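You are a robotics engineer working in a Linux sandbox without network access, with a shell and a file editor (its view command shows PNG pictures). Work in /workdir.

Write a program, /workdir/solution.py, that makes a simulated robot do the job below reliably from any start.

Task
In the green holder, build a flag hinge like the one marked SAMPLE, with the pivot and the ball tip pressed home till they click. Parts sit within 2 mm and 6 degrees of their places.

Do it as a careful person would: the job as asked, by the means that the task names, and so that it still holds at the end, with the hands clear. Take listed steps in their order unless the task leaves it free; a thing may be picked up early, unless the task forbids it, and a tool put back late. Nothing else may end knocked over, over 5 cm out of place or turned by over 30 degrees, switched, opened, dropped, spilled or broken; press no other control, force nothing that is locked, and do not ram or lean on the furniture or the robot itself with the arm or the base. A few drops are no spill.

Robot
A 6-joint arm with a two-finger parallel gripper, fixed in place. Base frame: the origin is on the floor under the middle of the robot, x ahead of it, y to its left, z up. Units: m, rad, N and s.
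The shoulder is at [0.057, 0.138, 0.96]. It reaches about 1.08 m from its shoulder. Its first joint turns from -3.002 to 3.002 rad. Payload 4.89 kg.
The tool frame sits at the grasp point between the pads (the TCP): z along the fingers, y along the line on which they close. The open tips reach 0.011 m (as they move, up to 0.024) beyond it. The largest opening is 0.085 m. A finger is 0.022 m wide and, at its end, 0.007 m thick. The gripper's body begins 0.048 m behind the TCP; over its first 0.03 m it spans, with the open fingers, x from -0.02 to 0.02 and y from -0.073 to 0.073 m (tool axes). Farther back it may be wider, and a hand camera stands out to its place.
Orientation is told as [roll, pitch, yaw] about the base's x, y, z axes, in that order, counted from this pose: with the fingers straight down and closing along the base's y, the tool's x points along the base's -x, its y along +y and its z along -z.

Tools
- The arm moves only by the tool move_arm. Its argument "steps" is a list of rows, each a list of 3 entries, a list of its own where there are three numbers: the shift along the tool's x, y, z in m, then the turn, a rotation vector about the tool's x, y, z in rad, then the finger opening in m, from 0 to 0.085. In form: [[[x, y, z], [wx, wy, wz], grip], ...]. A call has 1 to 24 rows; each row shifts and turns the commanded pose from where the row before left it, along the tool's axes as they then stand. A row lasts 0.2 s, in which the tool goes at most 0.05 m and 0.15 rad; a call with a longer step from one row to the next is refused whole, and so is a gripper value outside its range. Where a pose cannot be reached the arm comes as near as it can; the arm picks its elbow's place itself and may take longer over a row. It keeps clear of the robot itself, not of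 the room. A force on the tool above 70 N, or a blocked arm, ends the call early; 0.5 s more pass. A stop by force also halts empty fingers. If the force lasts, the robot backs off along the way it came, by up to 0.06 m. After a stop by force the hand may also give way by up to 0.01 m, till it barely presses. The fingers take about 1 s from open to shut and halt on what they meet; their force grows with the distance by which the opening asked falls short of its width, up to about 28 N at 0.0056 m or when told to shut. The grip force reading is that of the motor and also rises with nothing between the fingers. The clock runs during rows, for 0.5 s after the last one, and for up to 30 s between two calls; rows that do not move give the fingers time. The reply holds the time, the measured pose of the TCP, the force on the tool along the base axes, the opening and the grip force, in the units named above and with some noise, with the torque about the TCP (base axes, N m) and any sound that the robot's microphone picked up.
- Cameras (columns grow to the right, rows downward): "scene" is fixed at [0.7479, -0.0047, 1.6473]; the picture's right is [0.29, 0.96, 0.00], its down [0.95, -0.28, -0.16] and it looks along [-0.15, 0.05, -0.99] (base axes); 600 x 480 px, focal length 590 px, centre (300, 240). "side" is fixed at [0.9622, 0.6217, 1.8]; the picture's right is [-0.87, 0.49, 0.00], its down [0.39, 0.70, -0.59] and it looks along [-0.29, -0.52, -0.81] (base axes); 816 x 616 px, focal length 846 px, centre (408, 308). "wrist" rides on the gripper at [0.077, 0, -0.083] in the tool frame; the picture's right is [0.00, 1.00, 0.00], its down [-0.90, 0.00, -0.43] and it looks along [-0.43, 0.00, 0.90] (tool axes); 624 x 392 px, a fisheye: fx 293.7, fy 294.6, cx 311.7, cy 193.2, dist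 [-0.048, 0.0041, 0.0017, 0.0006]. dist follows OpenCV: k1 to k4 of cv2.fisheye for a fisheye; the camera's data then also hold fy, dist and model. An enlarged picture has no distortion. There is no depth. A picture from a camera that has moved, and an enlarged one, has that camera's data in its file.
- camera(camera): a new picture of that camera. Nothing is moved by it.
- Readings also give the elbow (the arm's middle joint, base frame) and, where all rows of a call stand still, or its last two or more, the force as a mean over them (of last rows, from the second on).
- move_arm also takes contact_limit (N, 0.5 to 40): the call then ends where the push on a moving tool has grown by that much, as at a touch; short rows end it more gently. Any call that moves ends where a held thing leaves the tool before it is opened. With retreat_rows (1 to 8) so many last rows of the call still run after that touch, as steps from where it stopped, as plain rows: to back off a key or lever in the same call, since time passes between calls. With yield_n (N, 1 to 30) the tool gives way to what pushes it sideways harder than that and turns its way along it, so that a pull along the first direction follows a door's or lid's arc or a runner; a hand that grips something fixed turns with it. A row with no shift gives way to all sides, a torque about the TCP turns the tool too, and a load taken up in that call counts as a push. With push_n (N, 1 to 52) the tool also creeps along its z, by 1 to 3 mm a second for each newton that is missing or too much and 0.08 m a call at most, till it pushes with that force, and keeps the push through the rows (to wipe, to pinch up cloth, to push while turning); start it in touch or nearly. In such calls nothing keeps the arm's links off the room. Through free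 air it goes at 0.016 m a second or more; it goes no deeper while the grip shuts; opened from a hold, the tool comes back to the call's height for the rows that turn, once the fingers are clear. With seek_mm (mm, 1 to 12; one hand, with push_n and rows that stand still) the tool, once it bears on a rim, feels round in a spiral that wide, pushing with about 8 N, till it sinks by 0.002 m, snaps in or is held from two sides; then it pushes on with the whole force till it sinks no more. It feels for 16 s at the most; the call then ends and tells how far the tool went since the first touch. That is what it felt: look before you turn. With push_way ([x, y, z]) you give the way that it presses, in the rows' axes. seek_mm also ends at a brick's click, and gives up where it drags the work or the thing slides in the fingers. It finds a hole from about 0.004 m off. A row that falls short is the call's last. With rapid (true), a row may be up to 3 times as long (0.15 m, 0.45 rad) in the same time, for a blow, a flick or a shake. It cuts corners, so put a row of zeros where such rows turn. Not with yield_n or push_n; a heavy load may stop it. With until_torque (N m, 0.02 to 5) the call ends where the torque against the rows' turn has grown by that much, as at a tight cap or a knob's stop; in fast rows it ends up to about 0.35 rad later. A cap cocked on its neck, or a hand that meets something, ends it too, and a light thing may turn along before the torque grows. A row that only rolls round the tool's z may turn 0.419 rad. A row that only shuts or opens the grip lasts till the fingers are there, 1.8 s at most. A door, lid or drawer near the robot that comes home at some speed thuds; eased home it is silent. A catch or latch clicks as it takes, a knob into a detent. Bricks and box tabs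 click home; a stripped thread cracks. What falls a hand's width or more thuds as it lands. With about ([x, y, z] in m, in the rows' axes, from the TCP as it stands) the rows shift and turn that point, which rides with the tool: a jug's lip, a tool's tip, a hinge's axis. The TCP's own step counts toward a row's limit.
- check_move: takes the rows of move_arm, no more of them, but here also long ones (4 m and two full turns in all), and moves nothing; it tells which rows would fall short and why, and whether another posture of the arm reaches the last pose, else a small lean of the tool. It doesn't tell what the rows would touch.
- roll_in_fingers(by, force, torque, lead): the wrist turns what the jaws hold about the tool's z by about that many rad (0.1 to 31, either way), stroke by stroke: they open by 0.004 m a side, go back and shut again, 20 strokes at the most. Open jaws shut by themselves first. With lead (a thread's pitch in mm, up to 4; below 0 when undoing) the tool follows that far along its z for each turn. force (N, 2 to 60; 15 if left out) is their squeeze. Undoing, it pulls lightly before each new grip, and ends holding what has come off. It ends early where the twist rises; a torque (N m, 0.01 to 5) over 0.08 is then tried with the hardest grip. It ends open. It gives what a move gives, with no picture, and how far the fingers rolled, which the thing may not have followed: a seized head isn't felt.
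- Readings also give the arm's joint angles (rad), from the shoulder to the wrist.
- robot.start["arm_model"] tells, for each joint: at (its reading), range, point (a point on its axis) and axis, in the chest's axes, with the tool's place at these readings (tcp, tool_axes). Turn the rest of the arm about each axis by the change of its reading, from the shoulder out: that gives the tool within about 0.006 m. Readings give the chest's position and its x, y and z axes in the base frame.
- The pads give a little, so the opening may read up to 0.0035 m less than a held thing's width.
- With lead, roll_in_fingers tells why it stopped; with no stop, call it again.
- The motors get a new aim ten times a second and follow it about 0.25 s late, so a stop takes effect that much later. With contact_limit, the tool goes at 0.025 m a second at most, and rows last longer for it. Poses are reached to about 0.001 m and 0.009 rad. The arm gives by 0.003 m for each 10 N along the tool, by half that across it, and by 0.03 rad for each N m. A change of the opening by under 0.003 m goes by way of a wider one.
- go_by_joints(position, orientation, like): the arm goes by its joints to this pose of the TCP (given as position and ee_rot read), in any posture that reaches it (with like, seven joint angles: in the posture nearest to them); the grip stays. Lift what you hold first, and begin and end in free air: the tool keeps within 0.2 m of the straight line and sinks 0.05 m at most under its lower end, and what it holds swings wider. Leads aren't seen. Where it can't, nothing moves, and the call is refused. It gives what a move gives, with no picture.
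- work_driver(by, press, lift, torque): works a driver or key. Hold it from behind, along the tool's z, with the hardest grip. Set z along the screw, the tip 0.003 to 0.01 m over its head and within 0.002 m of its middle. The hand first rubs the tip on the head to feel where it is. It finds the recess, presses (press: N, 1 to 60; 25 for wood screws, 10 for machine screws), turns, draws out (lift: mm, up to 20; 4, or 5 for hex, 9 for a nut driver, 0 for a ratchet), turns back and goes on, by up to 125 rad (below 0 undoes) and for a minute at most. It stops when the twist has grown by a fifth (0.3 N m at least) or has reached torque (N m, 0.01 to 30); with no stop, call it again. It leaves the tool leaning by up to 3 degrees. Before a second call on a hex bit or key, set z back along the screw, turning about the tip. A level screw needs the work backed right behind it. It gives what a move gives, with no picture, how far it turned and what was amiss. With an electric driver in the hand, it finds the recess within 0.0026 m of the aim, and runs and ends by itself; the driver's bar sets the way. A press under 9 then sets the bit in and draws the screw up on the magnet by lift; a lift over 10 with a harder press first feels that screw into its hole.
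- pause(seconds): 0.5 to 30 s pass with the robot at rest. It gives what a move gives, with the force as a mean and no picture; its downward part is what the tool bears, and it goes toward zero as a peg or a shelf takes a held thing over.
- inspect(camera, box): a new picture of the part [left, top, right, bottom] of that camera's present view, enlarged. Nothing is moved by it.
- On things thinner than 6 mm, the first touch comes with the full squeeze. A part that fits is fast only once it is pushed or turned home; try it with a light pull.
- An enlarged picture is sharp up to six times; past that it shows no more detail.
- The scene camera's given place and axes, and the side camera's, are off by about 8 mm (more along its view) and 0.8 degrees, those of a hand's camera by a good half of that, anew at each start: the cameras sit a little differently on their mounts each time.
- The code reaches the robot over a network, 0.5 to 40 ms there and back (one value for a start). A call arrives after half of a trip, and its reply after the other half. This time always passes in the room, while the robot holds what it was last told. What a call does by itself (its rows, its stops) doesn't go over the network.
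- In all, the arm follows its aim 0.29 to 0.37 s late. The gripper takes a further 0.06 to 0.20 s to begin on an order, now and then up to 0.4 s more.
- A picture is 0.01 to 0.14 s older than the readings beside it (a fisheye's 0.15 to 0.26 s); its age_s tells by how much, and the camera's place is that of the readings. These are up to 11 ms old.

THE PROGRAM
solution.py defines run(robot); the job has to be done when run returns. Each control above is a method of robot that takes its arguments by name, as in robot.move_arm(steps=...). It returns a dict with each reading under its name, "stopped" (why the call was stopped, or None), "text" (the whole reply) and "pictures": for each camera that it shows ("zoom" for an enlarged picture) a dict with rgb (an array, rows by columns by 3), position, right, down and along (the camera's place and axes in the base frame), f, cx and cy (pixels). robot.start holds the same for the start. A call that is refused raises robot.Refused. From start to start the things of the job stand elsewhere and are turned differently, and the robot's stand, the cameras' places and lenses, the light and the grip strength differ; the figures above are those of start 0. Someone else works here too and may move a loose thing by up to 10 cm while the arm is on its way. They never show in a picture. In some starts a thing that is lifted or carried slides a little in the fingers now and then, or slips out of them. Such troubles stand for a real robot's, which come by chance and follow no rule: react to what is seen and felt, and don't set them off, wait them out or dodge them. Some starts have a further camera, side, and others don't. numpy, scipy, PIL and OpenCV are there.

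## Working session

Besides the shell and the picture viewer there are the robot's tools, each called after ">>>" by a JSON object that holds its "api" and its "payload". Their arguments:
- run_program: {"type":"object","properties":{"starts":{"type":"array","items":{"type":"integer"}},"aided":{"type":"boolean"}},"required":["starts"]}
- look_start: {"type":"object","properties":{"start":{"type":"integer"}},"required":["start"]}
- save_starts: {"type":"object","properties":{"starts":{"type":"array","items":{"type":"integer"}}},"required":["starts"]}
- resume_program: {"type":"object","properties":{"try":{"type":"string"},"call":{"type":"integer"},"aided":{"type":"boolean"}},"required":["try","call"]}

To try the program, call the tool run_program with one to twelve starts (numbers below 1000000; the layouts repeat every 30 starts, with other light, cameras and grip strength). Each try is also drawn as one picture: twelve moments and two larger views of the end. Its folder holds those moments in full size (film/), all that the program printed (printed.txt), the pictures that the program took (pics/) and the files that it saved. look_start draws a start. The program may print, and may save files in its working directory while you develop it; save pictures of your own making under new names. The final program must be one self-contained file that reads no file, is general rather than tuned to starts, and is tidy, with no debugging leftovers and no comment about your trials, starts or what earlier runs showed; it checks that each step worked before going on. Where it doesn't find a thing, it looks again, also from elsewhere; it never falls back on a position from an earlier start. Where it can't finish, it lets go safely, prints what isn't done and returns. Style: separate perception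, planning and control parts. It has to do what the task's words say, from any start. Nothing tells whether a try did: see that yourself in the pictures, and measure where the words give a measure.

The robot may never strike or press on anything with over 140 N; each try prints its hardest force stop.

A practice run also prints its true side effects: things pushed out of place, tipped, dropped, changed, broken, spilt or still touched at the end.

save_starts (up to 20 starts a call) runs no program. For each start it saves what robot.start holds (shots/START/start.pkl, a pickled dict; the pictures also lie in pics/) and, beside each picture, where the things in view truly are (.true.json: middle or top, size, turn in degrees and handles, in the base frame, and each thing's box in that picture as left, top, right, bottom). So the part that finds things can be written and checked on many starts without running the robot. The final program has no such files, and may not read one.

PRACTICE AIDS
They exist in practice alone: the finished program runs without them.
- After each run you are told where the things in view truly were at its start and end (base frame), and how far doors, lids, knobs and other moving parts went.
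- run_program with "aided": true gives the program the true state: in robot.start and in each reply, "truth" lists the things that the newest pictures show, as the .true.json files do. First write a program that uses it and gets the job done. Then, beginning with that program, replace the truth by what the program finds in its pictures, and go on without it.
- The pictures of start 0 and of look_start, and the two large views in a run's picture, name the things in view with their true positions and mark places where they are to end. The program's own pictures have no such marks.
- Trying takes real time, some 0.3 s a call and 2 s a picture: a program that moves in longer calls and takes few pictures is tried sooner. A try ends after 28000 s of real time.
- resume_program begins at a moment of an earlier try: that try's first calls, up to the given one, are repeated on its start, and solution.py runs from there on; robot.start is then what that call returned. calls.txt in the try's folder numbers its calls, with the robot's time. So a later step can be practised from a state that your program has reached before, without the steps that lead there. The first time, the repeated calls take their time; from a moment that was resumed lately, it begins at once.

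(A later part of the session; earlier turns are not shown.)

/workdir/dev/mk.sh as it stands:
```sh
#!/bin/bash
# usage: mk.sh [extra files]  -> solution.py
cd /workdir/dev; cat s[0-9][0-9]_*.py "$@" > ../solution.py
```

```bash
cd /workdir/dev; cat s04_plan.py
```

```text
# ======================================================================================
# Planning: what the arm reaches, what the hand keeps clear of, grasps and paths
# ======================================================================================

SHOULDER = np.array([0.06, 0.0, 0.96])
UPPER_ARM, FOREARM, SIDE_STEP, WRIST_LINK, TOOL_LENGTH = 0.425, 0.392, 0.134, 0.1, 0.242
JOINT_RADIUS = 0.068    # of a ball round each of the wrist's joints
ROLL_LIMIT = 2.95
HOVER = 0.032           # how far over its place a carried part is looked at
FINGERS_DOWN = np.diag([-1.0, 1.0, -1.0])


class Posture:
    """The arm, elbow up, with its TCP at a point and its fingers along a direction."""

    def __init__(self, point, direction):
        self.point, self.direction = point, direction
        wrist = point - TOOL_LENGTH * direction - SHOULDER
        swing = heading(wrist) - np.arcsin(SIDE_STEP / max(np.hypot(*wrist[:2]), SIDE_STEP))
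        out, side = level(swing), level(swing + np.pi / 2)
        self.link = unit(np.cross(direction, side))
        forearm_end = wrist - WRIST_LINK * self.link - SIDE_STEP * side
        span = np.linalg.norm(forearm_end)
        self.slack = UPPER_ARM + FOREARM - span
        self.joints = SHOULDER + np.array([wrist, wrist - WRIST_LINK * self.link, forearm_end])
        bend = np.arccos(np.clip((span ** 2 + FOREARM ** 2 - UPPER_ARM ** 2) / (2 * span * FOREARM), -1, 1))
        forearm_pitch = np.arctan2(forearm_end @ out, forearm_end[2]) + bend
        wrist_bend = forearm_pitch - np.arctan2(-self.link[2], self.link @ out)
        self.reachable = (self.slack > 0.008 and span > 0.3 and -1.0 < wrist_bend < 3.3
                          and abs(direction @ side) < 0.95)

    def roll_of(self, tool):
        """The last joint's angle for a tool pose."""
        return float(np.arctan2(np.cross(-self.link, tool[:3, 0]) @ self.direction, -self.link @ tool[:3, 0]))

    def tool_at(self, roll):
        return pose(frame(self.direction, -self.link) @ turn(roll * EZ), self.point)


def posture(tool):
    return Posture(tool[:3, 3], tool[:3, 2])


def roll(tool):
    return posture(tool).roll_of(tool)


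def reachable(tool):
    return posture(tool).reachable and abs(roll(tool)) < ROLL_LIMIT


def aimed(point, yaw, lean=0.0):
    """The tool at a point, fingers down, turned by yaw and then leant about its closing line."""
    return pose(turn(yaw * EZ) @ FINGERS_DOWN @ turn(lean * EY), point)


def sweep(start, end, stride=0.04, swing=0.13):
    """Poses on a straight way from start to end that keeps the last joint within its range."""
    rolls = roll(start), roll(end)
    angle = abs(rolls[1] - rolls[0]) + angle_between(start[:3, 2], end[:3, 2])
    count = max(1, int(np.ceil(max(gap(start, end)[0] / stride, angle / swing))))
    while True:
        poses = [start]
        for share in np.arange(1, count + 1) / count:
            direction, point = ((1 - share) * start[:3, 2:] + share * end[:3, 2:]).T
            poses.append(Posture(point, unit(direction)).tool_at(np.dot(rolls, [1 - share, share])))
        if count > 200 or max(gap(a, b)[1] for a, b in itertools.pairwise(poses)) <= swing:
            return poses[1:]
        count += 1 + count // 5


class Room:
    """The bench top and the things on it, as far as they are in the way."""

    def __init__(self, height, bodies):
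        self.height = height
        self.points = np.concatenate([np.zeros((0, 3)), *(body.skin() for body in bodies)])

    def clearance(self, body, above=-np.inf):
        """How far a body is from the things, counting only their parts above a height."""
        near = np.linalg.norm(self.points - body.middle, axis=1) < body.radius + 0.03
        near &= self.points[:, 2] > above
        return float(body.distance(self.points[near]).min(initial=0.03))

    def is_clear(self, body, margin):
        return body.skin()[:, 2].min() > self.height + margin and self.clearance(body) > margin

    def admits(self, tool, opening, margin, held=None):
        """Whether the arm reaches the pose with the hand, the wrist and what is held all clear."""
        if not reachable(tool):
            return False
        joints = posture(tool).joints
        if joints[:, 2].min() < self.height + JOINT_RADIUS + 0.02:
            return False
        if np.linalg.norm(self.points[:, None] - joints, axis=2).min(initial=1) < JOINT_RADIUS + 0.01:
            return False
        return self.is_clear(hand(tool, opening), margin) and (not held or self.is_clear(held.within(tool), margin))


def lowest(tool, opening, held):
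    """The height of the lowest point of the hand and of what it holds."""
    bodies = [hand(tool, opening)] + ([held.within(tool)] if held else [])
    return min(body.skin()[:, 2].min() for body in bodies)


def plan_way(room, start, end, opening, held=None):
    """Legs (lists of poses) from start to end: up, across above the things, and down."""
    def raised(tool, level_):
        rise = room.height + level_ - lowest(tool, opening, held)
        while rise > 0 and not reachable(shifted(tool, rise * EZ)):
            rise -= 0.01
        return shifted(tool, max(rise, 0) * EZ)

    def drawn_in(tool, level_):
        point = raised(tool, level_)[:3, 3] * [1, 1, 0]
        high = shifted(tool, max(room.height + level_ - lowest(tool, opening, held), 0) * EZ)
        for _ in range(12):
            if not reachable(high):
                high = shifted(high, -0.02 * unit(point))
        return high

    short_hop = gap(start, end)[0] < 0.12
    for margin, level_ in itertools.product((0.015, 0.004), ([0] if short_hop else []) + [0.13, 0.2, 0.27]):
        corners = [start, raised(start, level_), drawn_in(start, level_),
                   drawn_in(end, level_), raised(end, level_), end]
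        legs = [sweep(a, b) for a, b in itertools.pairwise(corners) if max(gap(a, b)) > 1e-4]
        fine = [p for a, b in itertools.pairwise(corners) for p in sweep(a, b, 0.015)]
        if all(room.admits(p, opening, min(margin, 0.3 * min(gap(p, start)[0], gap(p, end)[0])), held)
               for p in fine if gap(p, start)[0] > 0.01):
            return legs
    raise Trouble("no free way for the arm")


def viewpoint(target, yaw, lean, distance, aside=0.0):
    """The tool pose from which the camera sees a target above the fingers, aside of the middle."""
    tool = aimed(target, yaw, lean)
    return shifted(tool, -tool[:3, :3] @ carry(NOMINAL_MOUNT, distance * unit([aside, -0.08, 1])))


def plan_view(room, target, yaw, distance, lean=0.0, aside=0.0, floor=0.0):
    """A free viewpoint as near to the wished one as can be, with the hand floor above the bench."""
    options = itertools.product((0, -0.15, 0.15, -0.3, 0.3, -0.45, 0.45), (0, 0.4, -0.4, 0.8, -0.8), (0, 0.04, 0.08))
    for more_lean, more_yaw, farther in sorted(options, key=lambda o: 2 * abs(o[0]) + abs(o[1]) + 8 * o[2]):
        tool = viewpoint(target, yaw + more_yaw, lean + more_lean, distance + farther, aside)
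        if (posture(tool).slack > 0.025 and lowest(tool, WIDEST, None) > room.height + floor
                and room.admits(tool, WIDEST, 0.015)):
            return tool
    raise Trouble("no free place to look from")


# How far above a standing part's lower end the finger tips come, mm.
PINCH_HEIGHT = {SHORT: 22, LONG: 20, PIVOT: 66, WASHER: -5, RACE: -3.5, TIP: 2.5}
# How far from a lying part's lower end the lowest corner of the pads comes, mm.
CORNER_HEIGHT = {SHORT: 41, LONG: 41, PIVOT: 68, WASHER: 2, RACE: 6, TIP: 11}


class Grasp:
    """The tool's pose in a part's frame, the part's width there, and what it costs to use.

    In a snug grasp the fingers, opened no more than they must, go on until they touch.
    """

    def __init__(self, tool, width, cost, snug=False):
        self.tool, self.width, self.cost, self.snug = tool, width, cost, snug
        self.opening = width + (5 if snug else 12) * MM


def thickness(shape):
    return (10 if shape is PIVOT else 20) * MM


def stands(part):
    return tilt(part.pose) < 0.6


def pinches(part, floor):
    """Grasps across a standing part's axis that keep the finger tips above the height floor."""
    width, wish = thickness(part.shape), PINCH_HEIGHT[part.shape] * MM
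    depth = max(wish, floor + MM - part.at[2])
    if part.shape in WINGS:
        yaws = [(side + off, 0.5 * abs(off)) for side in (0, np.pi) for off in (0, -0.25, 0.25, -0.45, 0.45)]
    else:
        yaws = [(yaw, 0.0) for yaw in np.arange(24) * np.pi / 12]
    for (yaw, cost), lean in itertools.product(yaws, (0, -0.15, 0.15, -0.3, 0.3, -0.45, 0.45)):
        low_side = -np.sign(lean) * PAD * MM
        rotation = aimed((0, 0, 0), yaw, lean)[:3, :3]
        aside = abs(lean) * low_side
        rise = abs(np.sin(lean)) * abs(low_side - aside)
        tool = pose(rotation, (depth + rise) * EZ - rotation @ [aside, 0, finger_reach(width)])
        yield Grasp(tool, width, cost + 2 * abs(lean), snug=depth > wish + 2 * MM)


def side_pinches(room, part):
    """Grasps across a lying part's axis, with the hand leant toward the end that belongs on top.

    The fingers go as far past the axis as the bench, the boards and the part's own leaf allow.
    """
    width, height = thickness(part.shape), CORNER_HEIGHT[part.shape] * MM
    leans = (0.25, 0.35, 0.45) if part.shape in WINGS else (0.6, 0.72, 0.84)
    rolls = np.arange(-16, 17) * 0.05 if part.shape in WINGS else (0, -0.2, 0.2)
    for roll_, lean, side in itertools.product(rolls, leans, (1, -1)):
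        out = level(heading(part.pose[2, :3]) + roll_)
        rotation = frame(-np.cos(lean) * out - np.sin(lean) * EZ, side * EZ)
        corner = rotation @ [side * PAD * MM, 0, finger_reach(width)]
        for depth in np.array([9, 7, 5.5, 4.5, 4, 3.5, 3, 2.5, 2]) * MM:
            grasp = Grasp(pose(rotation, height * EZ - depth * out - corner), width, 8 * MM / depth, snug=True)
            shut, opened = hand(grasp.tool, width + 2 * MM), hand(part.pose @ grasp.tool, grasp.opening)
            if (part.shape.distance(shut.skin()).min() > 0 and room.is_clear(opened, 0)):
                yield grasp
                break


def clasps(part):
    """Grasps on the two ends of a lying wing's knuckle."""
    for roll_, side in itertools.product((0, -0.3, 0.3), (1, -1)):
        out = level(heading(part.pose[2, :3]) + roll_)
        rotation = frame(-out, side * np.cross(out, EZ))
        tool = pose(rotation, KNUCKLE / 2 * MM * EZ + (finger_reach(KNUCKLE * MM) - 5 * MM) * out)
        yield Grasp(tool, KNUCKLE * MM, abs(roll_))


def ease(room, tool, opening, back, above):
    """The cost of coming to a tool pose from one that is shifted by back; infinite if it cannot be."""
    way = [shifted(tool, share * back) for share in (0, 0.3, 0.6, 1)]
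    if not all(room.admits(p, opening, 0) for p in way):
        return np.inf
    clearance = min(room.clearance(hand(p, opening), above) for p in way)
    return (1.2 * max(0, 1 - clearance / (7 * MM)) + 0.6 * max(0, 1 - posture(way[-1]).slack / 0.04)
            + 0.3 * max(0, abs(roll(tool)) - 2.4))


class Place:
    """Poses, each with a cost, at which a part may be set down, and the height where it enters."""

    def __init__(self, poses, entry):
        self.poses, self.entry = poses, entry


def seat_of(holder, shape, height):
    return Body(shape, holder.pose @ pose(turn(np.pi * EZ * (shape is LONG)), height * MM * EZ))


def place_in_hinge(seat, floor):
    """The place of a part whose seat lies over the holder's floor at the given height."""
    yaws = [0] if seat.shape in WINGS else np.arange(24) * np.pi / 12
    entry = {SHORT: HOLDER_WALL, PIVOT: KNUCKLE}.get(seat.shape, BORE_FLOOR + PIVOT_LENGTH)
    return Place([(0.0, seat.pose @ pose(turn(yaw * EZ))) for yaw in yaws], floor + entry * MM)


def place_on_bench(room, holder, stances, near):
    """Free spots on the bench between the holder and the robot, for a part in one of the stances."""
    along, inward = holder.pose[:3, 0], -holder.pose[:3, 1] * np.sign(holder.pose[:3, 1] @ holder.at)
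    spots = []
    for x, y in itertools.product(np.arange(-8, 10) * 0.04, (0.02, 0.06, 0.1, 0.14)):
        at = np.array([*(holder.at + x * along + y * inward)[:2], room.height])
        free = np.linalg.norm((room.points - at)[:, :2], axis=1).min() - stances[0].radius
        if free > 0.012:
            spots.append((15 * max(0, 0.05 - free) + 2 * np.linalg.norm((at - near)[:2]), at))
    spots = sorted(spots, key=lambda spot: spot[0])[:14]
    return Place([(cost, pose(turn(yaw * EZ), at) @ stance.pose) for cost, at in spots
                  for stance in stances for yaw in np.arange(24) * np.pi / 12], room.height)


def letting_go(held, target, opening):
    """The tool pose at which a part is let go. A ring slides the last bit, as the fingers stick out."""
    tool = target @ inverse(held.pose)
    if held.shape in RINGS:
        tool = shifted(tool, max(0, target[2, 3] + 1.5 * MM - lowest(tool, opening, None)) * EZ)
    return tool


def cheapest(options, more_cost, enough):
    """The (cost, item) with the lowest sum of its given cost and a further, dearly computed one.

    The search ends early when enough items have proved possible.
    """
    found = [(np.inf, None)]
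    for cost, item in sorted(options, key=lambda option: option[0]):
        if cost >= found[0][0] or len(found) > enough:
            break
        cost += more_cost(item)
        if np.isfinite(cost):
            found = sorted([*found, (cost, item)], key=lambda option: option[0])
    return found[0]


def plan_placing(room, held, opening, place, near):
    """The cheapest (cost, pose of the part) for setting the held part down at a place."""
    def lowering(target):
        rise = place.entry - Body(held.shape, target).skin()[:, 2].min() + HOVER
        return ease(room, letting_go(held, target, opening), opening, rise * EZ, room.height + 0.012)

    options = [(cost + 0.08 * abs(roll(tool) - roll(near)), target) for cost, target in place.poses
               for tool in [target @ inverse(held.pose)] if reachable(tool)]
    return cheapest(options, lowering, 5)


def plan_grasp(room, part, grasps, place, start):
    """The cheapest grasp with which the part can be both picked up and set down at a place."""
    def handling(grasp):
        tool = part.pose @ grasp.tool
        cost = ease(room, tool, grasp.opening, -0.06 * tool[:3, 2], part.skin()[:, 2].min() + MM)
        if np.isfinite(cost):
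            cost += plan_placing(room, Body(part.shape, inverse(grasp.tool)), grasp.opening, place, tool)[0]
        return cost

    options = [(grasp.cost + 0.08 * abs(roll(tool) - roll(start)), grasp) for grasp in grasps
               for tool in [part.pose @ grasp.tool] if reachable(tool) and reachable(shifted(tool, 0.05 * EZ))]
    return cheapest(options, handling, 12)[1]


def plan_handling(room, holder, part, goal, start):
    """A grasp and a place for a part: the goal if that can be, else a spot from which it can."""
    def on_bench(rotations):
        return place_on_bench(room, holder, [rested(part.shape, r) for r in rotations], part.middle)

    def options():
        if stands(part):
            yield list(pinches(part, room.height)), goal
            yield list(pinches(part, room.height)), on_bench([np.eye(3)])
            return
        grasps = list(side_pinches(room, part))
        if part.shape not in WINGS:
            yield grasps, goal
        yield grasps, on_bench([np.eye(3)])
        lying = [body.pose[:3, :3] for body in resting(part.shape) if abs(body.pose[2, 2]) < 0.3][::2]
        yield grasps + (list(clasps(part)) if part.shape in WINGS else []), on_bench(lying)

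    for grasps, place in options():
        grasp = plan_grasp(room, part, grasps, place, start)
        if grasp:
            return grasp, place
    raise Trouble(f"there is no way to take hold of the {part.shape.name}")
```

```bash
cd /workdir/dev; cat s05_arm.py; cat x_dev.py; cat sum.sh lg.sh
```

```text
# ======================================================================================
# Control: the arm and the gripper
# ======================================================================================

CREEP = 0.45 * MM       # how far a pushing tool goes through free air, for each row and newton
SCATTER = 0.45 * MM     # how far from its aim the tool comes to rest
GIVE = 0.3 * MM         # how far the arm gives for each newton along the tool


class Arm:
    """Moves the tool by poses in the base frame, and keeps the newest readings.

    Rows count from the pose that the motors were last told, the aim, and every move ends a
    little off it by chance. So the aim is tracked apart from the measured pose of the tool.
    """

    def __init__(self, robot):
        self.robot = robot
        self.heard = ""
        self._read(robot.start)
        self.aim, self.aim_variance = self.tool, SCATTER ** 2
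        self.order = min(self.opening, WIDEST)      # the opening that the fingers are told

    def _read(self, reply):
        rotation = Rotation.from_euler("xyz", reply["ee_rot"]).as_matrix() @ FINGERS_DOWN
        self.tool = pose(rotation, reply["position"])
        self.opening = reply["gripper_width"]
        self.force = np.array(reply.get("mean force", reply["force"]))
        self.stopped = reply["stopped"]
        self.listen(reply)

    def listen(self, reply):
        self.heard += str(reply.get("heard") or "")

    def _track_aim(self, told, pushed):
        """Updates the aim after a call that was to end at the pose told."""
        distance, angle = gap(self.aim, told)
        miss = self.tool[:3, 3] - told[:3, 3]
        twist = gap(self.tool, told)[1]
        share = 1 if twist > 0.025 else 0.3 if angle > 0.004 else 0
        rotation = between(told, self.tool, share)[:3, :3]
        if self.stopped or pushed:
            self.aim, self.aim_variance = pose(rotation, self.tool[:3, 3] - GIVE * self.force), (2 * MM) ** 2
            return
        variance = self.aim_variance + (0.2 * MM + 0.006 * distance) ** 2 + max(0, np.linalg.norm(miss) - 1.5 * MM) ** 2
        share = variance / (variance + SCATTER ** 2) if distance > MM else 0
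        self.aim, self.aim_variance = pose(rotation, told[:3, 3] + share * miss), (1 - share) * variance

    def follow(self, poses, rest=0, **options):
        """Runs through the poses, a row each, then stands for some rows. False if stopped."""
        poses = [self.aim, *poses]
        poses += poses[-1:] * rest
        steps = [inverse(a) @ b for a, b in itertools.pairwise(poses)]
        rows = [[s[:3, 3].tolist(), turn_vector(s[:3, :3]).tolist(), self.order] for s in steps]
        for first in range(0, len(rows), 24):
            self._read(self.robot.move_arm(steps=rows[first:first + 24], **options))
            if self.stopped or first + 24 >= len(rows):
                self._track_aim(poses[min(first + 24, len(rows))], "push_n" in options)
                return not self.stopped

    def travel(self, legs):
        """Runs through legs in free air, with a row of rest at each corner."""
        if not self.follow([p for leg in legs for p in leg + leg[-1:]], rest=2):
            raise Trouble(f"the arm was stopped on its way: {self.stopped}")

    def move(self, goal, stride=0.04):
        self.travel([sweep(self.aim, goal, stride)])

    def shift(self, by, stride=0.02):
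        self.move(shifted(self.aim, by), stride)

    def rise(self, by):
        """Goes up by a height, and toward the robot as far as the reach calls for."""
        if by > 0:
            goal = shifted(self.aim, by * EZ)
            for _ in range(15):
                if not reachable(goal):
                    goal = shifted(goal, -0.01 * unit(goal[:3, 3] * [1, 1, 0]))
            self.move(goal, 0.02)

    def holds(self, part):
        return self.order == 0 and self.opening > thickness(part.shape) - 4 * MM

    def align(self, point, goal, tolerance):
        """Steps up and down until a point in the tool frame stands plumb over the goal."""
        for attempt in range(16):
            if np.linalg.norm((goal - carry(self.tool, point))[:2]) < tolerance * (1 + attempt / 12):
                break
            expected = self.aim[:3, 3] + self.tool[:3, :3] @ point
            self.shift(goal - expected + (1 - attempt % 2) * 2 * MM * EZ)

    def push(self, way, force, rows):
        """Creeps along a direction, which keeps the tool's place sideways, and pushes with a force."""
        if not self.follow([], rest=rows, push_n=force, push_way=(way @ self.aim[:3, :3]).tolist()):
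            raise Trouble(f"the arm was stopped while pushing: {self.stopped}")

    def creep(self, way, length, force):
        """Creeps on by a length or until it gets no further; returns what is left of the length."""
        end, left, before = self.tool[:3, 3] @ way + length, length, np.inf
        while left > 0.7 * MM and before - left > 0.4 * MM:
            gentle = force if left > 6 * MM else min(force, 2.5)
            self.push(way, gentle, int(np.clip((left - 2 * MM) / (CREEP * gentle), 2, 20)))
            before, left = left, end - self.tool[:3, 3] @ way
        return left

    @property
    def clicks(self):
        """How many snap joints have been heard to take, less those heard to come apart."""
        return self.heard.count("snap") + self.heard.count("click") - self.heard.count("pop")

    def grip(self, opening):
        self.order = float(np.clip(opening, 0, WIDEST))
        self.follow([], rest=4)


# ---- development logging (not part of the final file) ----
import time as _time, pickle as _pickle, re as _re
_print = print
_LOG = []
def print(*a):
    _LOG.append(" ".join(map(str, a)))
    _print(*a) if not _QUIET else None
def note(*a): _LOG.append(" ".join(map(str, a)))
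_QUIET = True
def show(b): return f"{b.shape.name} {np.round(b.at*1e3,1).tolist()} ax {np.round(b.pose[:3,2],3).tolist()} yaw {np.degrees(heading(b.pose[:3,0])):.1f} q {b.quality:.2f}"
_VIEWS = []; _FITS = []
class _Spy:
    def __init__(s, robot): s.r = robot; s.start = robot.start; s.Refused = robot.Refused; s.n = 0
    def __getattr__(s, name):
        f = getattr(s.r, name)
        def call(**kw):
            r = f(**kw); s.n += 1
            if name != "inspect":
                opts = " ".join(f"{k}={v}" for k, v in kw.items() if k not in ("steps", "push_way"))
                extra = {k: v for k, v in r.items() if k not in ("text", "pictures", "stopped", "clock", "position", "ee_rot", "force", "torque", "gripper_width", "grip_force", "joint angles", "elbow", "chest position", "chest axes", "mean force", "truth", "stops so far", "joints allow a turn about the tool's z of")}
                note(f"   #{s.n} t{r.get('clock')} {name.replace('move_arm','')}[{len(kw.get('steps', []))}] {opts or ''} p{np.round(np.array(r.get('position'))*1e3,1).tolist()} F{r.get('mean force', r.get('force'))} w{r.get('gripper_width')} g{r.get('grip_force')} {r['stopped'] or ''} {extra or ''}")
            else: note(f"   #{s.n} view {len(_VIEWS)}")
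            return r
        return call
_look = Eyes.look
def _look2(s, *a):
    v = _look(s, *a); v.index = len(_VIEWS); _VIEWS.append(v); return v
Eyes.look = _look2
_fit = fit
def fit(views, start, doubt, others=(), **kw):
    b = _fit(views, start, doubt, others, **kw)
    if len(kw.get("reaches", [0])) and kw.get("reaches", [0])[0] < 4:
        _LAST.append(b)
    return b
_LAST = []
def _finder(name):
    f = globals()[name]
    def g(views, body, *a):
        _LAST.clear(); r = f(views, body, *a); vs = views if isinstance(views, list) else [views]
        b = max(_LAST, key=lambda x: x.quality) if r is None else r.within(vs[0].tool) if name == "find_held" else r
        ref = body.within(vs[0].tool) if name == "find_held" else body
        note("      " + name, [v.index for v in vs], "NONE" if r is None else "", show(b), "moved", np.round((b.at - ref.at) * 1e3, 1).tolist(), f"{np.degrees(gap(b.pose, ref.pose)[1]):.0f}deg")
        _FITS.extend((v.index, b.shape.name, b.pose.copy(), v.outline(b, a[0] if a else ())[1]) for v in vs)
        return r
    globals()[name] = g
for _n in ("find_again", "find_held", "find_over"): _finder(_n)
def _wrap(name):
    f = getattr(Job, name)
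    def g(s, *a, **k):
        t = _time.process_time()
        note(">", name, *[x.name if isinstance(x, Shape) else show(x) for x in a if isinstance(x, (Shape, Body))])
        try: r = f(s, *a, **k)
        except Trouble as e:
            if not getattr(e, 'noted', 0): note('!!', e); e.noted = 1
            raise
        if name == "search":
            for b in s.things(): note("      ", show(b))
        if name == "calibrate":
            e = inverse(NOMINAL_MOUNT) @ s.eyes.mount.pose; note("      mount", np.round(e[:3, 3] * 1e3, 2), np.round(np.degrees(turn_vector(e[:3, :3])), 2), show(s.holder))
        if _time.process_time() - t > 3: note("<", name, f"{_time.process_time() - t:.0f}s")
        return r
    setattr(Job, name, g)
for _n in [n for n in vars(Job) if n not in ("things", "room", "go", "overview", "missing", "standoff", "next_seat", "look_at", "view_hinge", "locate", "joints", "build", "do") and not n.startswith("_") and callable(getattr(Job, n))]: _wrap(_n)
_plan_handling = plan_handling
def plan_handling(room, holder, part, goal, start):
    t = _time.process_time(); g, p = _plan_handling(room, holder, part, goal, start)
    T = part.pose @ g.tool
    note("      plan", "goal" if p is goal else "bench", f"cost {g.cost:.2f} snug {g.snug} tool z {np.round(T[:3,2],2).tolist()} y {np.round(T[:3,1],2).tolist()} {_time.process_time()-t:.1f}s")
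    return g, p
_run = run
def run(robot):
    try:
        _run(_Spy(robot))
    finally:
        open("log.txt", "w").write("\n".join(_LOG) + "\n")
        _pickle.dump(dict(views=[dict(jpg=cv2.imencode(".png", v.rgb)[1], f=v.f, cx=v.centre[0] + .5, cy=v.centre[1] + .5, tool=v.tool, w=v.opening) for v in _VIEWS], fits=_FITS, mount=_VIEWS[0].mount.pose if _VIEWS else None), open("views.pkl", "wb"))
        _print(_LOG[-1][:200])
#!/bin/bash
# usage: sum.sh RUNPREFIX  -> troubles and doubtful fits of each start
for d in /workdir/runs/$1_start*; do echo "== ${d##*/}: $(grep -c '^   #' $d/log.txt) calls, $(grep -o "heard': '[a-z, ]*" $d/log.txt | cut -c10- | tr '\n' ' ')"
grep -E "^!!|^Trace|plan bench|^> press_home|^> swing|NONE| q 0\.[0-5].*moved|moved.*[^0-9]([5-9]|[1-9][0-9])\.[0-9][],]" $d/log.txt | sed -E 's/ ax \[[^]]*\]//; s/^ +//' | cut -c1-140; done
#!/bin/bash
# usage: lg.sh RUN [from-pattern]  -> condensed log without the moves
cat /workdir/runs/$1/log.txt | grep -vE "^   #[0-9]+ view" | grep -E "^[>!<]|heard|stopped|      (plan|held|mount)|^      (fit|  ?[a-z])|^[a-z]" | cut -c1-190
```

```bash
cd /workdir/dev; cat s06_job.py
```

```text
# ======================================================================================
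# The job
# ======================================================================================

USUAL_BENCH = 0.75      # where the search for the bench top begins
ATTEMPTS = 8            # how often the bench is looked over anew after a mishap


class Job:
    """Keeps track of what stands where, and builds the hinge part by part."""

    def __init__(self, robot):
        self.arm = Arm(robot)
        self.eyes = Eyes(robot, self.arm)
        self.height = USUAL_BENCH
        self.holder = None
        self.fixtures = []      # the holder and the sample
        self.loose = []         # boards, and parts that are not built in yet
        self.built = []         # the hinge so far, from the bottom up
        self.held = None        # the part in the hand, in the tool frame
        self.surveys = 0

    def things(self, without=None):
        return [body for body in (*self.fixtures, *self.loose, *self.built) if body is not without]

    def room(self, without=None):
        return Room(self.height, self.things(without))

    def go(self, tool):
        self.arm.travel(plan_way(self.room(), self.arm.aim, tool, self.arm.opening, self.held))

    def look_at(self, point, radius, yaw, lean=0.0, distance=0.22):
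        self.go(plan_view(self.room(), point, yaw, distance, lean, floor=0.1))
        return self.eyes.look(point, radius)

    # ---- finding things ----

    def overview(self, bearing, radius=0.83, yaw=0.0):
        """A view of the bench from above, at a bearing and a distance from the robot."""
        point = radius * level(bearing) + self.height * EZ
        above = (radius - 0.07) * level(bearing) + (self.height + 0.38) * EZ
        self.go(aimed(above if not yaw else point + 0.3 * EZ - 0.1 * level(bearing + yaw), bearing + yaw))
        return self.eyes.look(point, 0.225)

    def find_holder(self):
        """Sweeps the bench from above until the holder is found."""
        views = []
        for bearing in (0, -0.25, 0.25, 0.5, -0.5, 0.75, -0.75, 1.0, -1.0, 1.25, -1.25):
            views.append(self.overview(bearing))
            layers = Layers(views[-3:], 0.85 * level(bearing) + self.height * EZ, 0.35)
            holder = best_of(views, layers.guesses(HOLDER, 3), [], 0.4)
            if holder and len(views) > 1:
                return holder
        raise Trouble("the green holder was not found")

    def calibrate(self, holder):
        """Measures the holder and the camera's mount from several sides."""
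        out, room = heading(holder.at), Room(self.height, [])
        views, holders = [], []
        for yaw, lean, aside in ((0, -0.3, 0), (0, 0.3, 0.25), (1.3, 0, -0.3), (2.4, -0.2, 0.2),
                                 (-1.3, 0, 0.3), (-2.4, -0.2, -0.2)):
            self.go(plan_view(room, holder.middle, out + yaw, 0.3, lean, aside, floor=0.18))
            view = self.eyes.look(holder.middle, 0.07)
            guess = best_shift([view], holder, lattice((0.02, 0.02, 0.008), 1.3 * MM, view.eye[:3, :3]))
            seen = fit([view], guess, Doubt(0.01, 0.03))
            if seen.quality > 0.45:
                views.append(view)
                holders.append(seen)
        if len(views) < 4:
            raise Trouble("the holder could not be measured")
        self.holder = calibrate(views, holders, self.eyes.mount)
        self.height = self.holder.at[2] - HOLDER_FLOOR * MM
        self.fixtures = [self.holder]

    def missing(self):
        """The shapes that should be lying about and have not been found, the plainest first."""
        order = [PARTS_BOARD, PEG_BOARD, LONG, SHORT, PIVOT, RACE, WASHER, TIP]
        shapes = [PARTS_BOARD, PEG_BOARD, *(shape for shape, _ in HINGE[len(self.built):])]
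        for body in self.loose:
            shapes.remove(body.shape)
        return sorted(shapes, key=order.index)

    def search(self, views):
        """Adds the missing things that the views show."""
        out = level(heading(self.holder.at))
        spread = np.abs(self.holder.pose[:2, :2]) @ [0.58, 0.3]
        layers = Layers(views, np.array([*(self.holder.at - 0.06 * out)[:2], self.height]), spread)
        if len(self.fixtures) == 1:
            sample = best_of(views, layers.guesses(SAMPLE, 6), self.fixtures, 0.4)
            self.fixtures += [sample] if sample else []
        for shape in self.missing():
            others = self.things()
            usual = [place for board in self.loose if board.shape is PARTS_BOARD
                     for place in places_on(views, board, shape, others)]
            found = (best_of(views, usual, others, 0.5)
                     or best_of(views, layers.guesses(shape, 8, others), others, 0.55 if shape in ROUND else 0.42))
            self.loose += [found] if found else []

    def take_stock(self, caught):
        """Looks over the bench and finds the boards and the loose parts anew."""
        out, views, known = heading(self.holder.at), [], self.loose
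        for radius, yaw in ((0.83, 0), (0.72, 0), (0.9, 0.01)):
            self.surveys += 1
            bearings = out + np.array([-0.56, -0.33, -0.11, 0.11, 0.33]) + 0.11 * (self.surveys % 2 == 0)
            if heading(self.arm.tool[:3, 3]) > out:
                bearings = bearings[::-1]
            views += [self.overview(bearing, radius, yaw) for bearing in bearings]
            self.loose = caught if self.loose is known else self.loose
            self.search(views)
            if not self.missing():
                break

    def next_seat(self):
        shape, height = HINGE[len(self.built)]
        return seat_of(self.holder, shape, height)

    def view_hinge(self, seat):
        """Two slanted views of a seat in the hinge and of the room above it."""
        out = heading(self.holder.pose[:3, 1] * np.sign(self.holder.pose[:3, 1] @ self.holder.at))
        sides = sorted((-0.7, 0.7), key=lambda side: -side * np.sign(self.arm.tool[:3, 1] @ level(out + np.pi)))
        return [self.look_at(seat.middle + 0.02 * EZ, seat.radius + 0.04, out + side, -0.25) for side in sides]

    def review(self, felt):
        """Looks whether the next part is in the hinge; returns it if it is caught over its seat.

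        A part that has clicked in is in. One that was felt to go in is unless it is seen not to be.
        """
        seat = self.next_seat()
        seen = find_over(self.view_hinge(seat), seat, [*self.fixtures, *self.built])
        clicked = seat.shape in PRESSED and self.arm.clicks > self.joints()
        if clicked or (is_seated(seen, seat) if seen else felt):
            self.built.append(seat)
            return None
        return seen

    def joints(self):
        """How many snap joints the hinge has so far."""
        return sum(body.shape in PRESSED for body in self.built)

    # ---- picking up ----

    def check_surroundings(self, view):
        """Follows small shifts of the loose things in a view; larger ones call for a new survey."""
        for body in self.loose:
            others = self.things(without=body)
            skin = body.skin()
            if np.mean(view.inside(view.project(skin)) & view.unhidden(skin, ())) > 0.7:
                seen = find_again([view], body, others)
                if seen is None:
                    raise Trouble(f"the {body.shape.name} is not where it was")
                body.pose = seen.pose

    def standoff(self, part, grasp, clear):
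        """The grasp's tool pose, drawn back until the hand is clear above the part."""
        tool = part.pose @ grasp.tool
        back = (part.skin()[:, 2].max() + clear - lowest(tool, grasp.opening, None)) / -tool[2, 2]
        while back > 0 and not reachable(shifted(tool, -back * tool[:3, 2])):
            back -= 0.01
        return shifted(tool, -back * tool[:3, 2])

    def locate(self, part, views):
        """Adds a close view of a part to the views, and measures the part in them."""
        views.append(self.eyes.look(part.middle, part.radius + 0.008))
        seen = find_again(views, part, self.things(without=part))
        if seen is None:
            raise Trouble(f"the {part.shape.name} is not where it was")
        part.pose = seen.pose

    def approach(self, part, goal):
        """Comes up to a part, measures it on the way, and returns a grasp and a place for it."""
        grasp, place = plan_handling(self.room(part), self.holder, part, goal, self.arm.aim)
        planned_for, views = part.pose, []
        self.arm.order = grasp.opening + 0.02
        self.go(self.standoff(part, grasp, 0.08))
        self.check_surroundings(self.eyes.look(part.middle, 0.1))
        self.locate(part, views)
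        distance, angle = gap(part.pose, planned_for)
        if grasp.snug or distance > 4 * MM or angle > 0.15:
            grasp, place = plan_handling(self.room(part), self.holder, part, goal, self.arm.aim)
            self.arm.order = grasp.opening + 0.02
        self.go(self.standoff(part, grasp, 0.012))
        self.locate(part, views)
        return grasp, place

    def pick_up(self, part, grasp):
        self.arm.order = grasp.opening
        tool, before = part.pose @ grasp.tool, self.standoff(part, grasp, 0.004)
        self.arm.move(before)
        tips = finger_reach(grasp.opening) * EZ
        self.arm.align(tips, carry(before, tips), (0.45 if grasp.snug else 0.7) * MM)
        length, beyond = (tool[:3, 3] - self.arm.tool[:3, 3]) @ tool[:3, 2], 2.5 * MM * grasp.snug
        if self.arm.creep(tool[:3, 2], length + beyond, 5) - beyond > 2 * MM:
            raise Trouble(f"the fingers met something beside the {part.shape.name}")
        self.arm.grip(0)
        if not -4 * MM < self.arm.opening - grasp.width < 2.5 * MM:
            raise Trouble(f"the fingers missed the {part.shape.name}")
        self.loose = [body for body in self.loose if body is not part]
        self.held = part.within(inverse(self.arm.tool))
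        self.arm.shift((0.05 if part.shape is PIVOT else 0.035) * EZ, 0.01)

    # ---- setting down ----

    def measure_held(self):
        body = self.held.within(self.arm.tool)
        seen = find_held(self.eyes.look(body.middle, body.radius + 0.02), self.held)
        if seen is None:
            raise Trouble(f"the {body.shape.name} is not seen in the fingers")
        self.held = seen

    def line_up(self, place, offset):
        """Brings the held part to just over a place; returns the pose that it is to take there."""
        shape, opening = self.held.shape, self.arm.opening + 0.01
        for _ in range(4):
            _, target = plan_placing(self.room(), self.held, opening, place, self.arm.aim)
            if target is None:
                raise Trouble(f"there is no way to set the {shape.name} down")
            rise = place.entry - Body(shape, target).skin()[:, 2].min()
            hover = shifted(target, (rise + HOVER) * EZ) @ inverse(self.held.pose)
            if gap(self.arm.tool, hover)[0] < 0.012 and gap(self.arm.tool, hover)[1] < 0.12 and self.held.quality:
                break
            self.go(hover)
            self.measure_held()
        over = shifted(target, (rise + 0.004) * EZ + offset)
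        self.arm.move(over @ inverse(self.held.pose))
        self.arm.align(self.held.at, over[:3, 3], (0.35 if shape is SHORT else 0.5) * MM)
        return target

    def set_down(self, place):
        """Lowers the held part until it is at its place, and lifts it for a new try if it catches."""
        shape = self.held.shape
        self.held.quality = 0
        for nudge in (0, 0, 1.2, -1.2, 2.2, -2.2):
            offset = nudge * MM * unit(self.arm.tool[:3, 0] * [1, 1, 0])
            if shape is SHORT:
                offset = (nudge / 3 - 0.6) * MM * self.holder.pose[:3, 0]
            target = self.line_up(place, offset)
            start = self.arm.tool[2, 3]
            length = start - letting_go(self.held, target, self.arm.opening + 0.01)[2, 3]
            beyond = 0 if shape in RINGS else 4 * MM
            left = self.arm.creep(-EZ, length + beyond, 5) - beyond
            if left < (8 if shape in PRESSED else 2) * MM:
                return Body(shape, target)
            self.arm.shift((start + HOVER - 0.004 - self.arm.tool[2, 3]) * EZ, 0.01)
            self.measure_held()
        raise Trouble(f"the {shape.name} does not go into its place")

    def press(self, clicks, forces):
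        """Pushes down, ever harder, until so many clicks are heard or the fingers slide on."""
        start = self.arm.tool[2, 3]
        for force in forces:
            self.arm.push(-EZ, force, 6)
            if self.arm.clicks >= clicks or self.arm.tool[2, 3] < start - 9 * MM:
                break
        self.arm.push(-EZ, 2, 4)

    def press_home(self):
        """Presses on top of the hinge with the shut fingers."""
        top = self.holder.at + (max(body.skin()[:, 2].max() for body in self.built) - self.holder.at[2]) * EZ
        tips = finger_reach(0) * EZ
        self.arm.order = 0
        self.go(aimed(top + 0.025 * EZ + tips, heading(top)))
        self.arm.align(tips, top + 0.015 * EZ, 0.6 * MM)
        if self.arm.creep(-EZ, self.arm.tool[2, 3] - tips[2] - top[2] + 4 * MM, 5) > MM:
            self.press(self.joints(), (10, 15, 20, 26, 32))
        self.arm.rise(0.03)
        self.arm.grip(0.03)

    def release(self, body):
        """Opens the fingers a little and draws them up until they are clear of the part."""
        self.arm.grip(self.arm.opening + 0.01)
        self.held = None
        top = max(other.skin()[:, 2].max() for other in (body, *self.built)
                  if np.linalg.norm((other.at - body.at)[:2]) < 0.03)
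        self.arm.shift(max(top + 0.012 - lowest(self.arm.tool, self.arm.opening, None), 0.02) * EZ)

    def add_next(self):
        """Takes the next part to the hinge, or to a spot from which it can be taken there."""
        seat = self.next_seat()
        parts = [body for body in self.loose if body.shape is seat.shape]
        if not parts:
            raise Trouble(f"the {seat.shape.name} was not found")
        part, goal = max(parts, key=lambda body: body.at[2]), place_in_hinge(seat, self.holder.at[2])
        grasp, place = self.approach(part, goal)
        self.pick_up(part, grasp)
        placed = self.set_down(place)
        if place is goal and seat.shape in PRESSED:
            self.press(self.joints() + 1, (8, 12, 15))
        self.release(placed)
        if place is not goal:
            self.loose.append(placed)
            return
        caught = self.review(felt=True)
        self.loose += [caught] if caught else []

    # ---- mishaps ----

    def clear_hand(self):
        """Sets down what the hand still holds, opens it, and draws it up out of the way."""
        if self.held and self.arm.holds(self.held):
            try:
                self.arm.rise(self.height + 0.14 - lowest(self.arm.tool, self.arm.opening, self.held))
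                stance = rested(self.held.shape, np.eye(3))
                spot = place_on_bench(self.room(), self.holder, [stance], self.arm.tool[:3, 3])
                self.release(self.set_down(spot))
            except Trouble:
                self.arm.creep(-EZ, 0.2, 5)
        self.held = None
        self.arm.grip(max(self.arm.opening + 0.01, 0.03))
        self.arm.rise(self.height + 0.14 - lowest(self.arm.tool, self.arm.opening, None))

    def recover(self):
        """Frees the hand after a mishap and finds out where everything is now."""
        self.clear_hand()
        caught = self.review(felt=False) if len(self.built) < len(HINGE) else None
        self.take_stock([caught] if caught else [])

    def build(self):
        for _ in range(4 * len(HINGE)):
            if self.arm.clicks < self.joints():
                self.press_home()
            if len(self.built) == len(HINGE):
                return
            self.add_next()
        raise Trouble("the parts do not stay in their places")

    def do(self):
        self.arm.grip(WIDEST)
        self.calibrate(self.find_holder())
        for attempt in range(ATTEMPTS):
            try:
                self.recover() if attempt else self.take_stock([])
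                self.build()
                return
            except Trouble as trouble:
                print(f"Looking again, as {trouble}.")


def run(robot):
    job = Job(robot)
    try:
        job.do()
    except Trouble as trouble:
        print(trouble)
```

```bash
cd /workdir/dev; sed -i 's/^ATTEMPTS = 8 /ATTEMPTS = 14/' s06_job.py; ./mk.sh x_dev.py; cd ..; python -c "import solution"
```

```text
(no output)
```

>>> {"api": "run_program", "payload": {"starts": [21,4,1,3,5,12]}}

```text
start 21: the program ran to its end; ended at 542 s after 256 calls; force stops 0; side effects: none; picture: runs/015_start21/film.png
truly, at the start (base frame, m): short hinge wing middle [0.817, -0.028, 0.763], turned -175.0 degrees; brass washer middle [0.854, 0.297, 0.771], turned -66.0 degrees; black ball race middle [0.873, 0.255, 0.774], turned -66.0 degrees; brass washer middle [0.892, 0.213, 0.771], turned -66.0 degrees; long hinge wing middle [0.715, 0.019, 0.772], turned 36.0 degrees; stepped pivot middle [0.903, 0.307, 0.812], turned -66.0 degrees; ball tip middle [0.93, 0.247, 0.775], turned -66.0 degrees; parts board middle [0.82, -0.105, 0.768], turned -90.0 degrees
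truly, at the end (base frame, m): short hinge wing middle [0.86, 0.066, 0.781], turned -90.0 degrees; brass washer middle [0.86, 0.085, 0.816], turned -89.0 degrees; black ball race middle [0.86, 0.085, 0.811], turned -80.0 degrees; brass washer middle [0.861, 0.085, 0.805], turned -73.0 degrees; long hinge wing middle [0.859, 0.119, 0.84], turned 91.0 degrees; stepped pivot middle [0.86, 0.085, 0.823], turned -83.0 degrees; ball tip middle [0.86, 0.085, 0.881], turned -42.0 degrees; parts board middle [0.82, -0.105, 0.768], turned -90.0 degrees; parts board middle [0.893, 0.264, 0.772], turned -66.0 degrees; raking hook middle [1.24, 0.229, 0.937], turned -87.0 degrees
< add_next 5s

start 4: the program ran to its end; ended at 562 s after 272 calls; force stops 0; side effects: none; picture: runs/015_start4/film.png
truly, at the start (base frame, m): short hinge wing middle [0.638, -0.283, 0.757], turned 84.0 degrees; brass washer middle [0.78, 0.153, 0.771], turned -53.0 degrees; black ball race middle [0.808, 0.116, 0.774], turned -53.0 degrees; brass washer middle [0.835, 0.08, 0.771], turned -53.0 degrees; long hinge wing middle [0.839, -0.279, 0.772], turned 82.0 degrees; stepped pivot middle [0.826, 0.174, 0.812], turned -53.0 degrees; ball tip middle [0.865, 0.122, 0.775], turned -53.0 degrees
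truly, at the end (base frame, m): short hinge wing middle [0.81, -0.084, 0.781], turned -90.0 degrees; brass washer middle [0.81, -0.065, 0.805], turned -67.0 degrees; black ball race middle [0.81, -0.065, 0.811], turned -75.0 degrees; brass washer middle [0.81, -0.065, 0.816], turned -60.0 degrees; long hinge wing middle [0.81, -0.031, 0.84], turned 90.0 degrees; stepped pivot middle [0.81, -0.065, 0.823], turned -75.0 degrees; ball tip middle [0.81, -0.065, 0.881], turned -77.0 degrees; parts board middle [0.825, 0.13, 0.772], turned -53.0 degrees; parts board middle [0.715, -0.259, 0.768], turned -90.0 degrees; raking hook middle [1.19, 0.079, 0.937], turned -87.0 degrees
truly, parts that move: press ram slides from 0 (shut) to 86 (open) mm: -0 at the start, -0 to -0 on the way, -0 at the end; hinge's free leaf turns from 178 (shut) to 0 (open) degrees: -0 at the start, -0 to -0 on the way, -0 at the end
< add_next 5s

start 1: the program did not end by itself; ended at 428 s after 217 calls; force stops 0; side effects: fl long is still touched; picture: runs/015_start1/film.png
truly, at the start (base frame, m): short hinge wing middle [0.866, -0.048, 0.778], turned 12.0 degrees; brass washer middle [0.797, 0.2, 0.771], turned -123.0 degrees; black ball race middle [0.772, 0.161, 0.774], turned -123.0 degrees; brass washer middle [0.747, 0.123, 0.771], turned -123.0 degrees; long hinge wing middle [0.924, -0.278, 0.772], turned -166.0 degrees; stepped pivot middle [0.832, 0.164, 0.812], turned -123.0 degrees; ball tip middle [0.796, 0.109, 0.775], turned -123.0 degrees; parts board middle [0.79, 0.149, 0.772], turned -123.0 degrees
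truly, at the end (base frame, m): short hinge wing middle [0.91, 0.016, 0.781], turned -90.0 degrees; brass washer middle [0.91, 0.035, 0.805], turned -129.0 degrees; black ball race middle [0.91, 0.035, 0.811], turned -124.0 degrees; brass washer middle [0.91, 0.035, 0.816], turned -131.0 degrees; long hinge wing middle [0.851, -0.326, 0.801], turned -47.0 degrees; stepped pivot middle [0.91, 0.035, 0.823], turned -137.0 degrees; ball tip middle [0.796, 0.109, 0.775], turned -123.0 degrees; parts board middle [0.869, -0.153, 0.768], turned -90.0 degrees; finished hinge middle [1.032, -0.583, 0.754], turned -6.0 degrees; hinge's free leaf middle [1.028, -0.616, 0.752], turned to -0.0 degrees (shut 178.0, open 0.0); press ram middle [1.19, -0.34, 1.031], slid to -0.0 (shut 0.0, open 0.086); parts board middle [0.79, 0.149, 0.772], turned -123.0 degrees
truly, parts that move: press ram slides from 0 (shut) to 86 (open) mm: -0 at the start, -0 to -0 on the way, -0 at the end; hinge's free leaf turns from 178 (shut) to 0 (open) degrees: -0 at the start, -0 to -0 on the way, -0 at the end

start 3: the program ran to its end; ended at 787 s after 352 calls; force stops 0; side effects: none; picture: runs/015_start3/film.png
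truly, at the start (base frame, m): short hinge wing middle [0.653, -0.345, 0.773], turned 45.0 degrees; brass washer middle [0.695, 0.071, 0.771], turned -95.0 degrees; black ball race middle [0.691, 0.025, 0.774], turned -95.0 degrees; brass washer middle [0.686, -0.021, 0.771], turned -95.0 degrees; long hinge wing middle [0.694, -0.134, 0.772], turned -59.0 degrees; stepped pivot middle [0.742, 0.055, 0.812], turned -95.0 degrees; ball tip middle [0.735, 0.023, 0.775], turned 160.0 degrees
truly, at the end (base frame, m): short hinge wing middle [0.81, -0.084, 0.781], turned -90.0 degrees; brass washer middle [0.81, -0.065, 0.816], turned -104.0 degrees; black ball race middle [0.81, -0.065, 0.811], turned -74.0 degrees; brass washer middle [0.81, -0.065, 0.805], turned -134.0 degrees; long hinge wing middle [0.81, -0.031, 0.84], turned 90.0 degrees; stepped pivot middle [0.81, -0.065, 0.823], turned -108.0 degrees; ball tip middle [0.81, -0.065, 0.88], turned 152.0 degrees; parts board middle [0.712, 0.023, 0.772], turned -95.0 degrees; parts board middle [0.77, -0.255, 0.768], turned -90.0 degrees; raking hook middle [1.19, 0.079, 0.937], turned -87.0 degrees
< add_next 5s

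start 5: the program did not end by itself; ended at 272 s after 97 calls; force stops 0; side effects: none; picture: runs/015_start5/film.png
truly, at the start (base frame, m): short hinge wing middle [0.87, -0.114, 0.783], turned -76.0 degrees; brass washer middle [0.826, 0.278, 0.771], turned -79.0 degrees; black ball race middle [0.834, 0.232, 0.774], turned -79.0 degrees; brass washer middle [0.843, 0.187, 0.771], turned -79.0 degrees; long hinge wing middle [0.701, -0.151, 0.772], turned -154.0 degrees; stepped pivot middle [0.876, 0.276, 0.812], turned -79.0 degrees; ball tip middle [0.888, 0.212, 0.775], turned -79.0 degrees; parts board middle [0.844, -0.125, 0.768], turned -102.0 degrees
truly, at the end (base frame, m): short hinge wing middle [0.91, -0.068, 0.762], turned -60.0 degrees; brass washer middle [0.826, 0.278, 0.771], turned -79.0 degrees; black ball race middle [0.834, 0.232, 0.774], turned -79.0 degrees; brass washer middle [0.843, 0.187, 0.771], turned -79.0 degrees; long hinge wing middle [0.701, -0.151, 0.772], turned -154.0 degrees; stepped pivot middle [0.876, 0.276, 0.812], turned -79.0 degrees; ball tip middle [0.888, 0.212, 0.775], turned -79.0 degrees; parts board middle [0.856, 0.237, 0.772], turned -79.0 degrees
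truly, parts that move: press ram slides from 0 (shut) to 86 (open) mm: -0 at the start, -0 to -0 on the way, -0 at the end

start 12: the program ran to its end; ended at 436 s after 224 calls; force stops 0; side effects: none; picture: runs/015_start12/film.png
truly, at the start (base frame, m): short hinge wing middle [0.773, 0.441, 0.777], turned 23.0 degrees; brass washer middle [0.578, 0.602, 0.771], turned -32.0 degrees; black ball race middle [0.617, 0.577, 0.774], turned -32.0 degrees; brass washer middle [0.656, 0.553, 0.771], turned -32.0 degrees; long hinge wing middle [0.876, 0.218, 0.772], turned 45.0 degrees; stepped pivot middle [0.614, 0.637, 0.812], turned -32.0 degrees; ball tip middle [0.669, 0.602, 0.775], turned -32.0 degrees
truly, at the end (base frame, m): short hinge wing middle [0.703, 0.443, 0.781], turned -45.0 degrees; brass washer middle [0.689, 0.456, 0.805], turned -59.0 degrees; black ball race middle [0.689, 0.456, 0.811], turned -34.0 degrees; brass washer middle [0.689, 0.456, 0.816], turned -28.0 degrees; long hinge wing middle [0.665, 0.48, 0.84], turned 135.0 degrees; stepped pivot middle [0.689, 0.456, 0.823], turned -48.0 degrees; ball tip middle [0.689, 0.456, 0.881], turned -42.0 degrees; parts board middle [0.795, 0.294, 0.768], turned -45.0 degrees; parts board middle [0.629, 0.596, 0.772], turned -32.0 degrees; raking hook middle [0.856, 0.827, 0.937], turned -42.0 degrees
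truly, parts that move: press ram slides from 0 (shut) to 86 (open) mm: -0 at the start, -0 to -0 on the way, -0 at the end; hinge's free leaf turns from 178 (shut) to 0 (open) degrees: -0 at the start, -0 to -0 on the way, -0 at the end
< add_next 25s
```

```bash
cd /workdir; dev/sum.sh 015; tail -20 runs/015_start1/printed.txt; tail -20 runs/015_start5/printed.txt
```

```text
== 015_start1:  calls, 
== 015_start12: 224 calls, snap snap 
== 015_start21: 256 calls, snap snap 
plan bench cost 2.67 snug True tool z [-0.27, 0.19, -0.94] y [-0.96, 0.04, 0.29] 9.0s
plan bench cost 2.67 snug True tool z [-0.27, 0.18, -0.95] y [-0.96, 0.04, 0.28] 9.4s
find_again [23]  washer [854.6, 296.4, 764.3] yaw -75.2 q 1.00 moved [-0.2, -0.4, -5.4] 0deg
find_again [23]  washer [892.5, 210.9, 764.5] yaw -80.1 q 0.77 moved [0.2, -2.0, -5.1] 1deg
!! the arm was stopped on its way: stopped in row 9: the held thing left the tool; the commanded pose is now the measured one
find_over [56, 57] NONE ball tip [860.2, 85.2, 853.4] yaw -80.3 q 0.40 moved [-0.2, 0.3, -10.4] 10deg
== 015_start3: 352 calls, snap snap 
!! the short wing does not go into its place
find_over [27, 28] NONE short wing [814.2, -64.0, 761.7] yaw -90.0 q 0.27 moved [4.2, 1.4, 3.2] 23deg
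find_again [46] NONE ball race [691.2, 23.5, 769.6] yaw -93.0 q 0.95 moved [0.8, -1.1, -1.7] 0deg
!! the ball race is not where it was
find_over [47, 48] NONE washer [810.0, -65.7, 801.1] yaw -87.1 q 0.63 moved [-0.1, -0.3, -3.4] 3deg
find_again [54]  washer [688.0, -21.4, 766.8] yaw -81.1 q 0.84 moved [1.7, -0.2, -5.1] 0deg
== 015_start4: 272 calls, snap snap 
plan bench cost 2.29 snug True tool z [0.38, 0.28, -0.88] y [0.1, 0.93, 0.34] 4.0s
plan bench cost 2.67 snug True tool z [0.37, 0.24, -0.9] y [0.1, 0.95, 0.3] 4.2s
!! the arm was stopped on its way: stopped in row 7: the held thing left the tool; the commanded pose is now the measured one
find_over [50, 51] NONE long wing [805.9, -71.6, 816.6] yaw 91.1 q 0.18 moved [-4.2, -6.4, -0.8] 21deg
== 015_start5:  calls, grep: /workdir/runs/015_start1/log.txt: No such file or directory
grep: /workdir/runs/015_start1/log.txt: No such file or directory
grep: /workdir/runs/015_start1/log.txt: No such file or directory
grep: /workdir/runs/015_start5/log.txt: No such file or directory
grep: /workdir/runs/015_start5/log.txt: No such file or directory
grep: /workdir/runs/015_start5/log.txt: No such file or directory
```

```bash
cd /workdir; ls runs/015_start1 runs/015_start5; tail -5 runs/015_start1/calls.txt | cut -c1-300;  tail -40 runs/015_start5/calls.txt | cut -c1-200; cat runs/015_start5/printed.txt; free -m
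```

```text
runs/015_start1:
calls.txt
film
film.png
pics
printed.txt
solution.py

runs/015_start5:
calls.txt
film
film.png
pics
printed.txt
solution.py
213 419.1 s move_arm
214 421.1 s move_arm
215 427.0 s move_arm
216 427.8 s move_arm
217 427.8 s inspect
58 163.9 s move_arm
59 163.9 s inspect
60 164.8 s inspect
61 168.9 s move_arm
62 170.8 s move_arm
63 176.5 s move_arm
64 176.5 s inspect
65 181.0 s move_arm
66 181.1 s inspect
67 188.7 s move_arm
68 188.7 s inspect
69 191.2 s move_arm
70 191.2 s inspect
71 193.7 s move_arm
72 193.7 s inspect
73 196.1 s move_arm
74 196.2 s inspect
75 198.6 s move_arm
76 198.7 s inspect
77 232.5 s move_arm
78 235.0 s move_arm
79 235.1 s inspect
80 236.3 s inspect
81 240.8 s move_arm
82 242.7 s move_arm
83 248.4 s move_arm
84 249.5 s move_arm
85 249.6 s inspect
86 254.1 s move_arm
87 254.1 s inspect
88 262.1 s move_arm
89 262.2 s inspect
90 264.7 s move_arm
91 264.7 s inspect
92 267.2 s move_arm
93 267.2 s inspect
94 269.7 s move_arm
95 269.7 s inspect
96 272.2 s move_arm
97 272.2 s inspect
               total        used        free      shared  buff/cache   available
Mem:            3987         354        3669          13         176        3632
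Swap:              0           0           0
```

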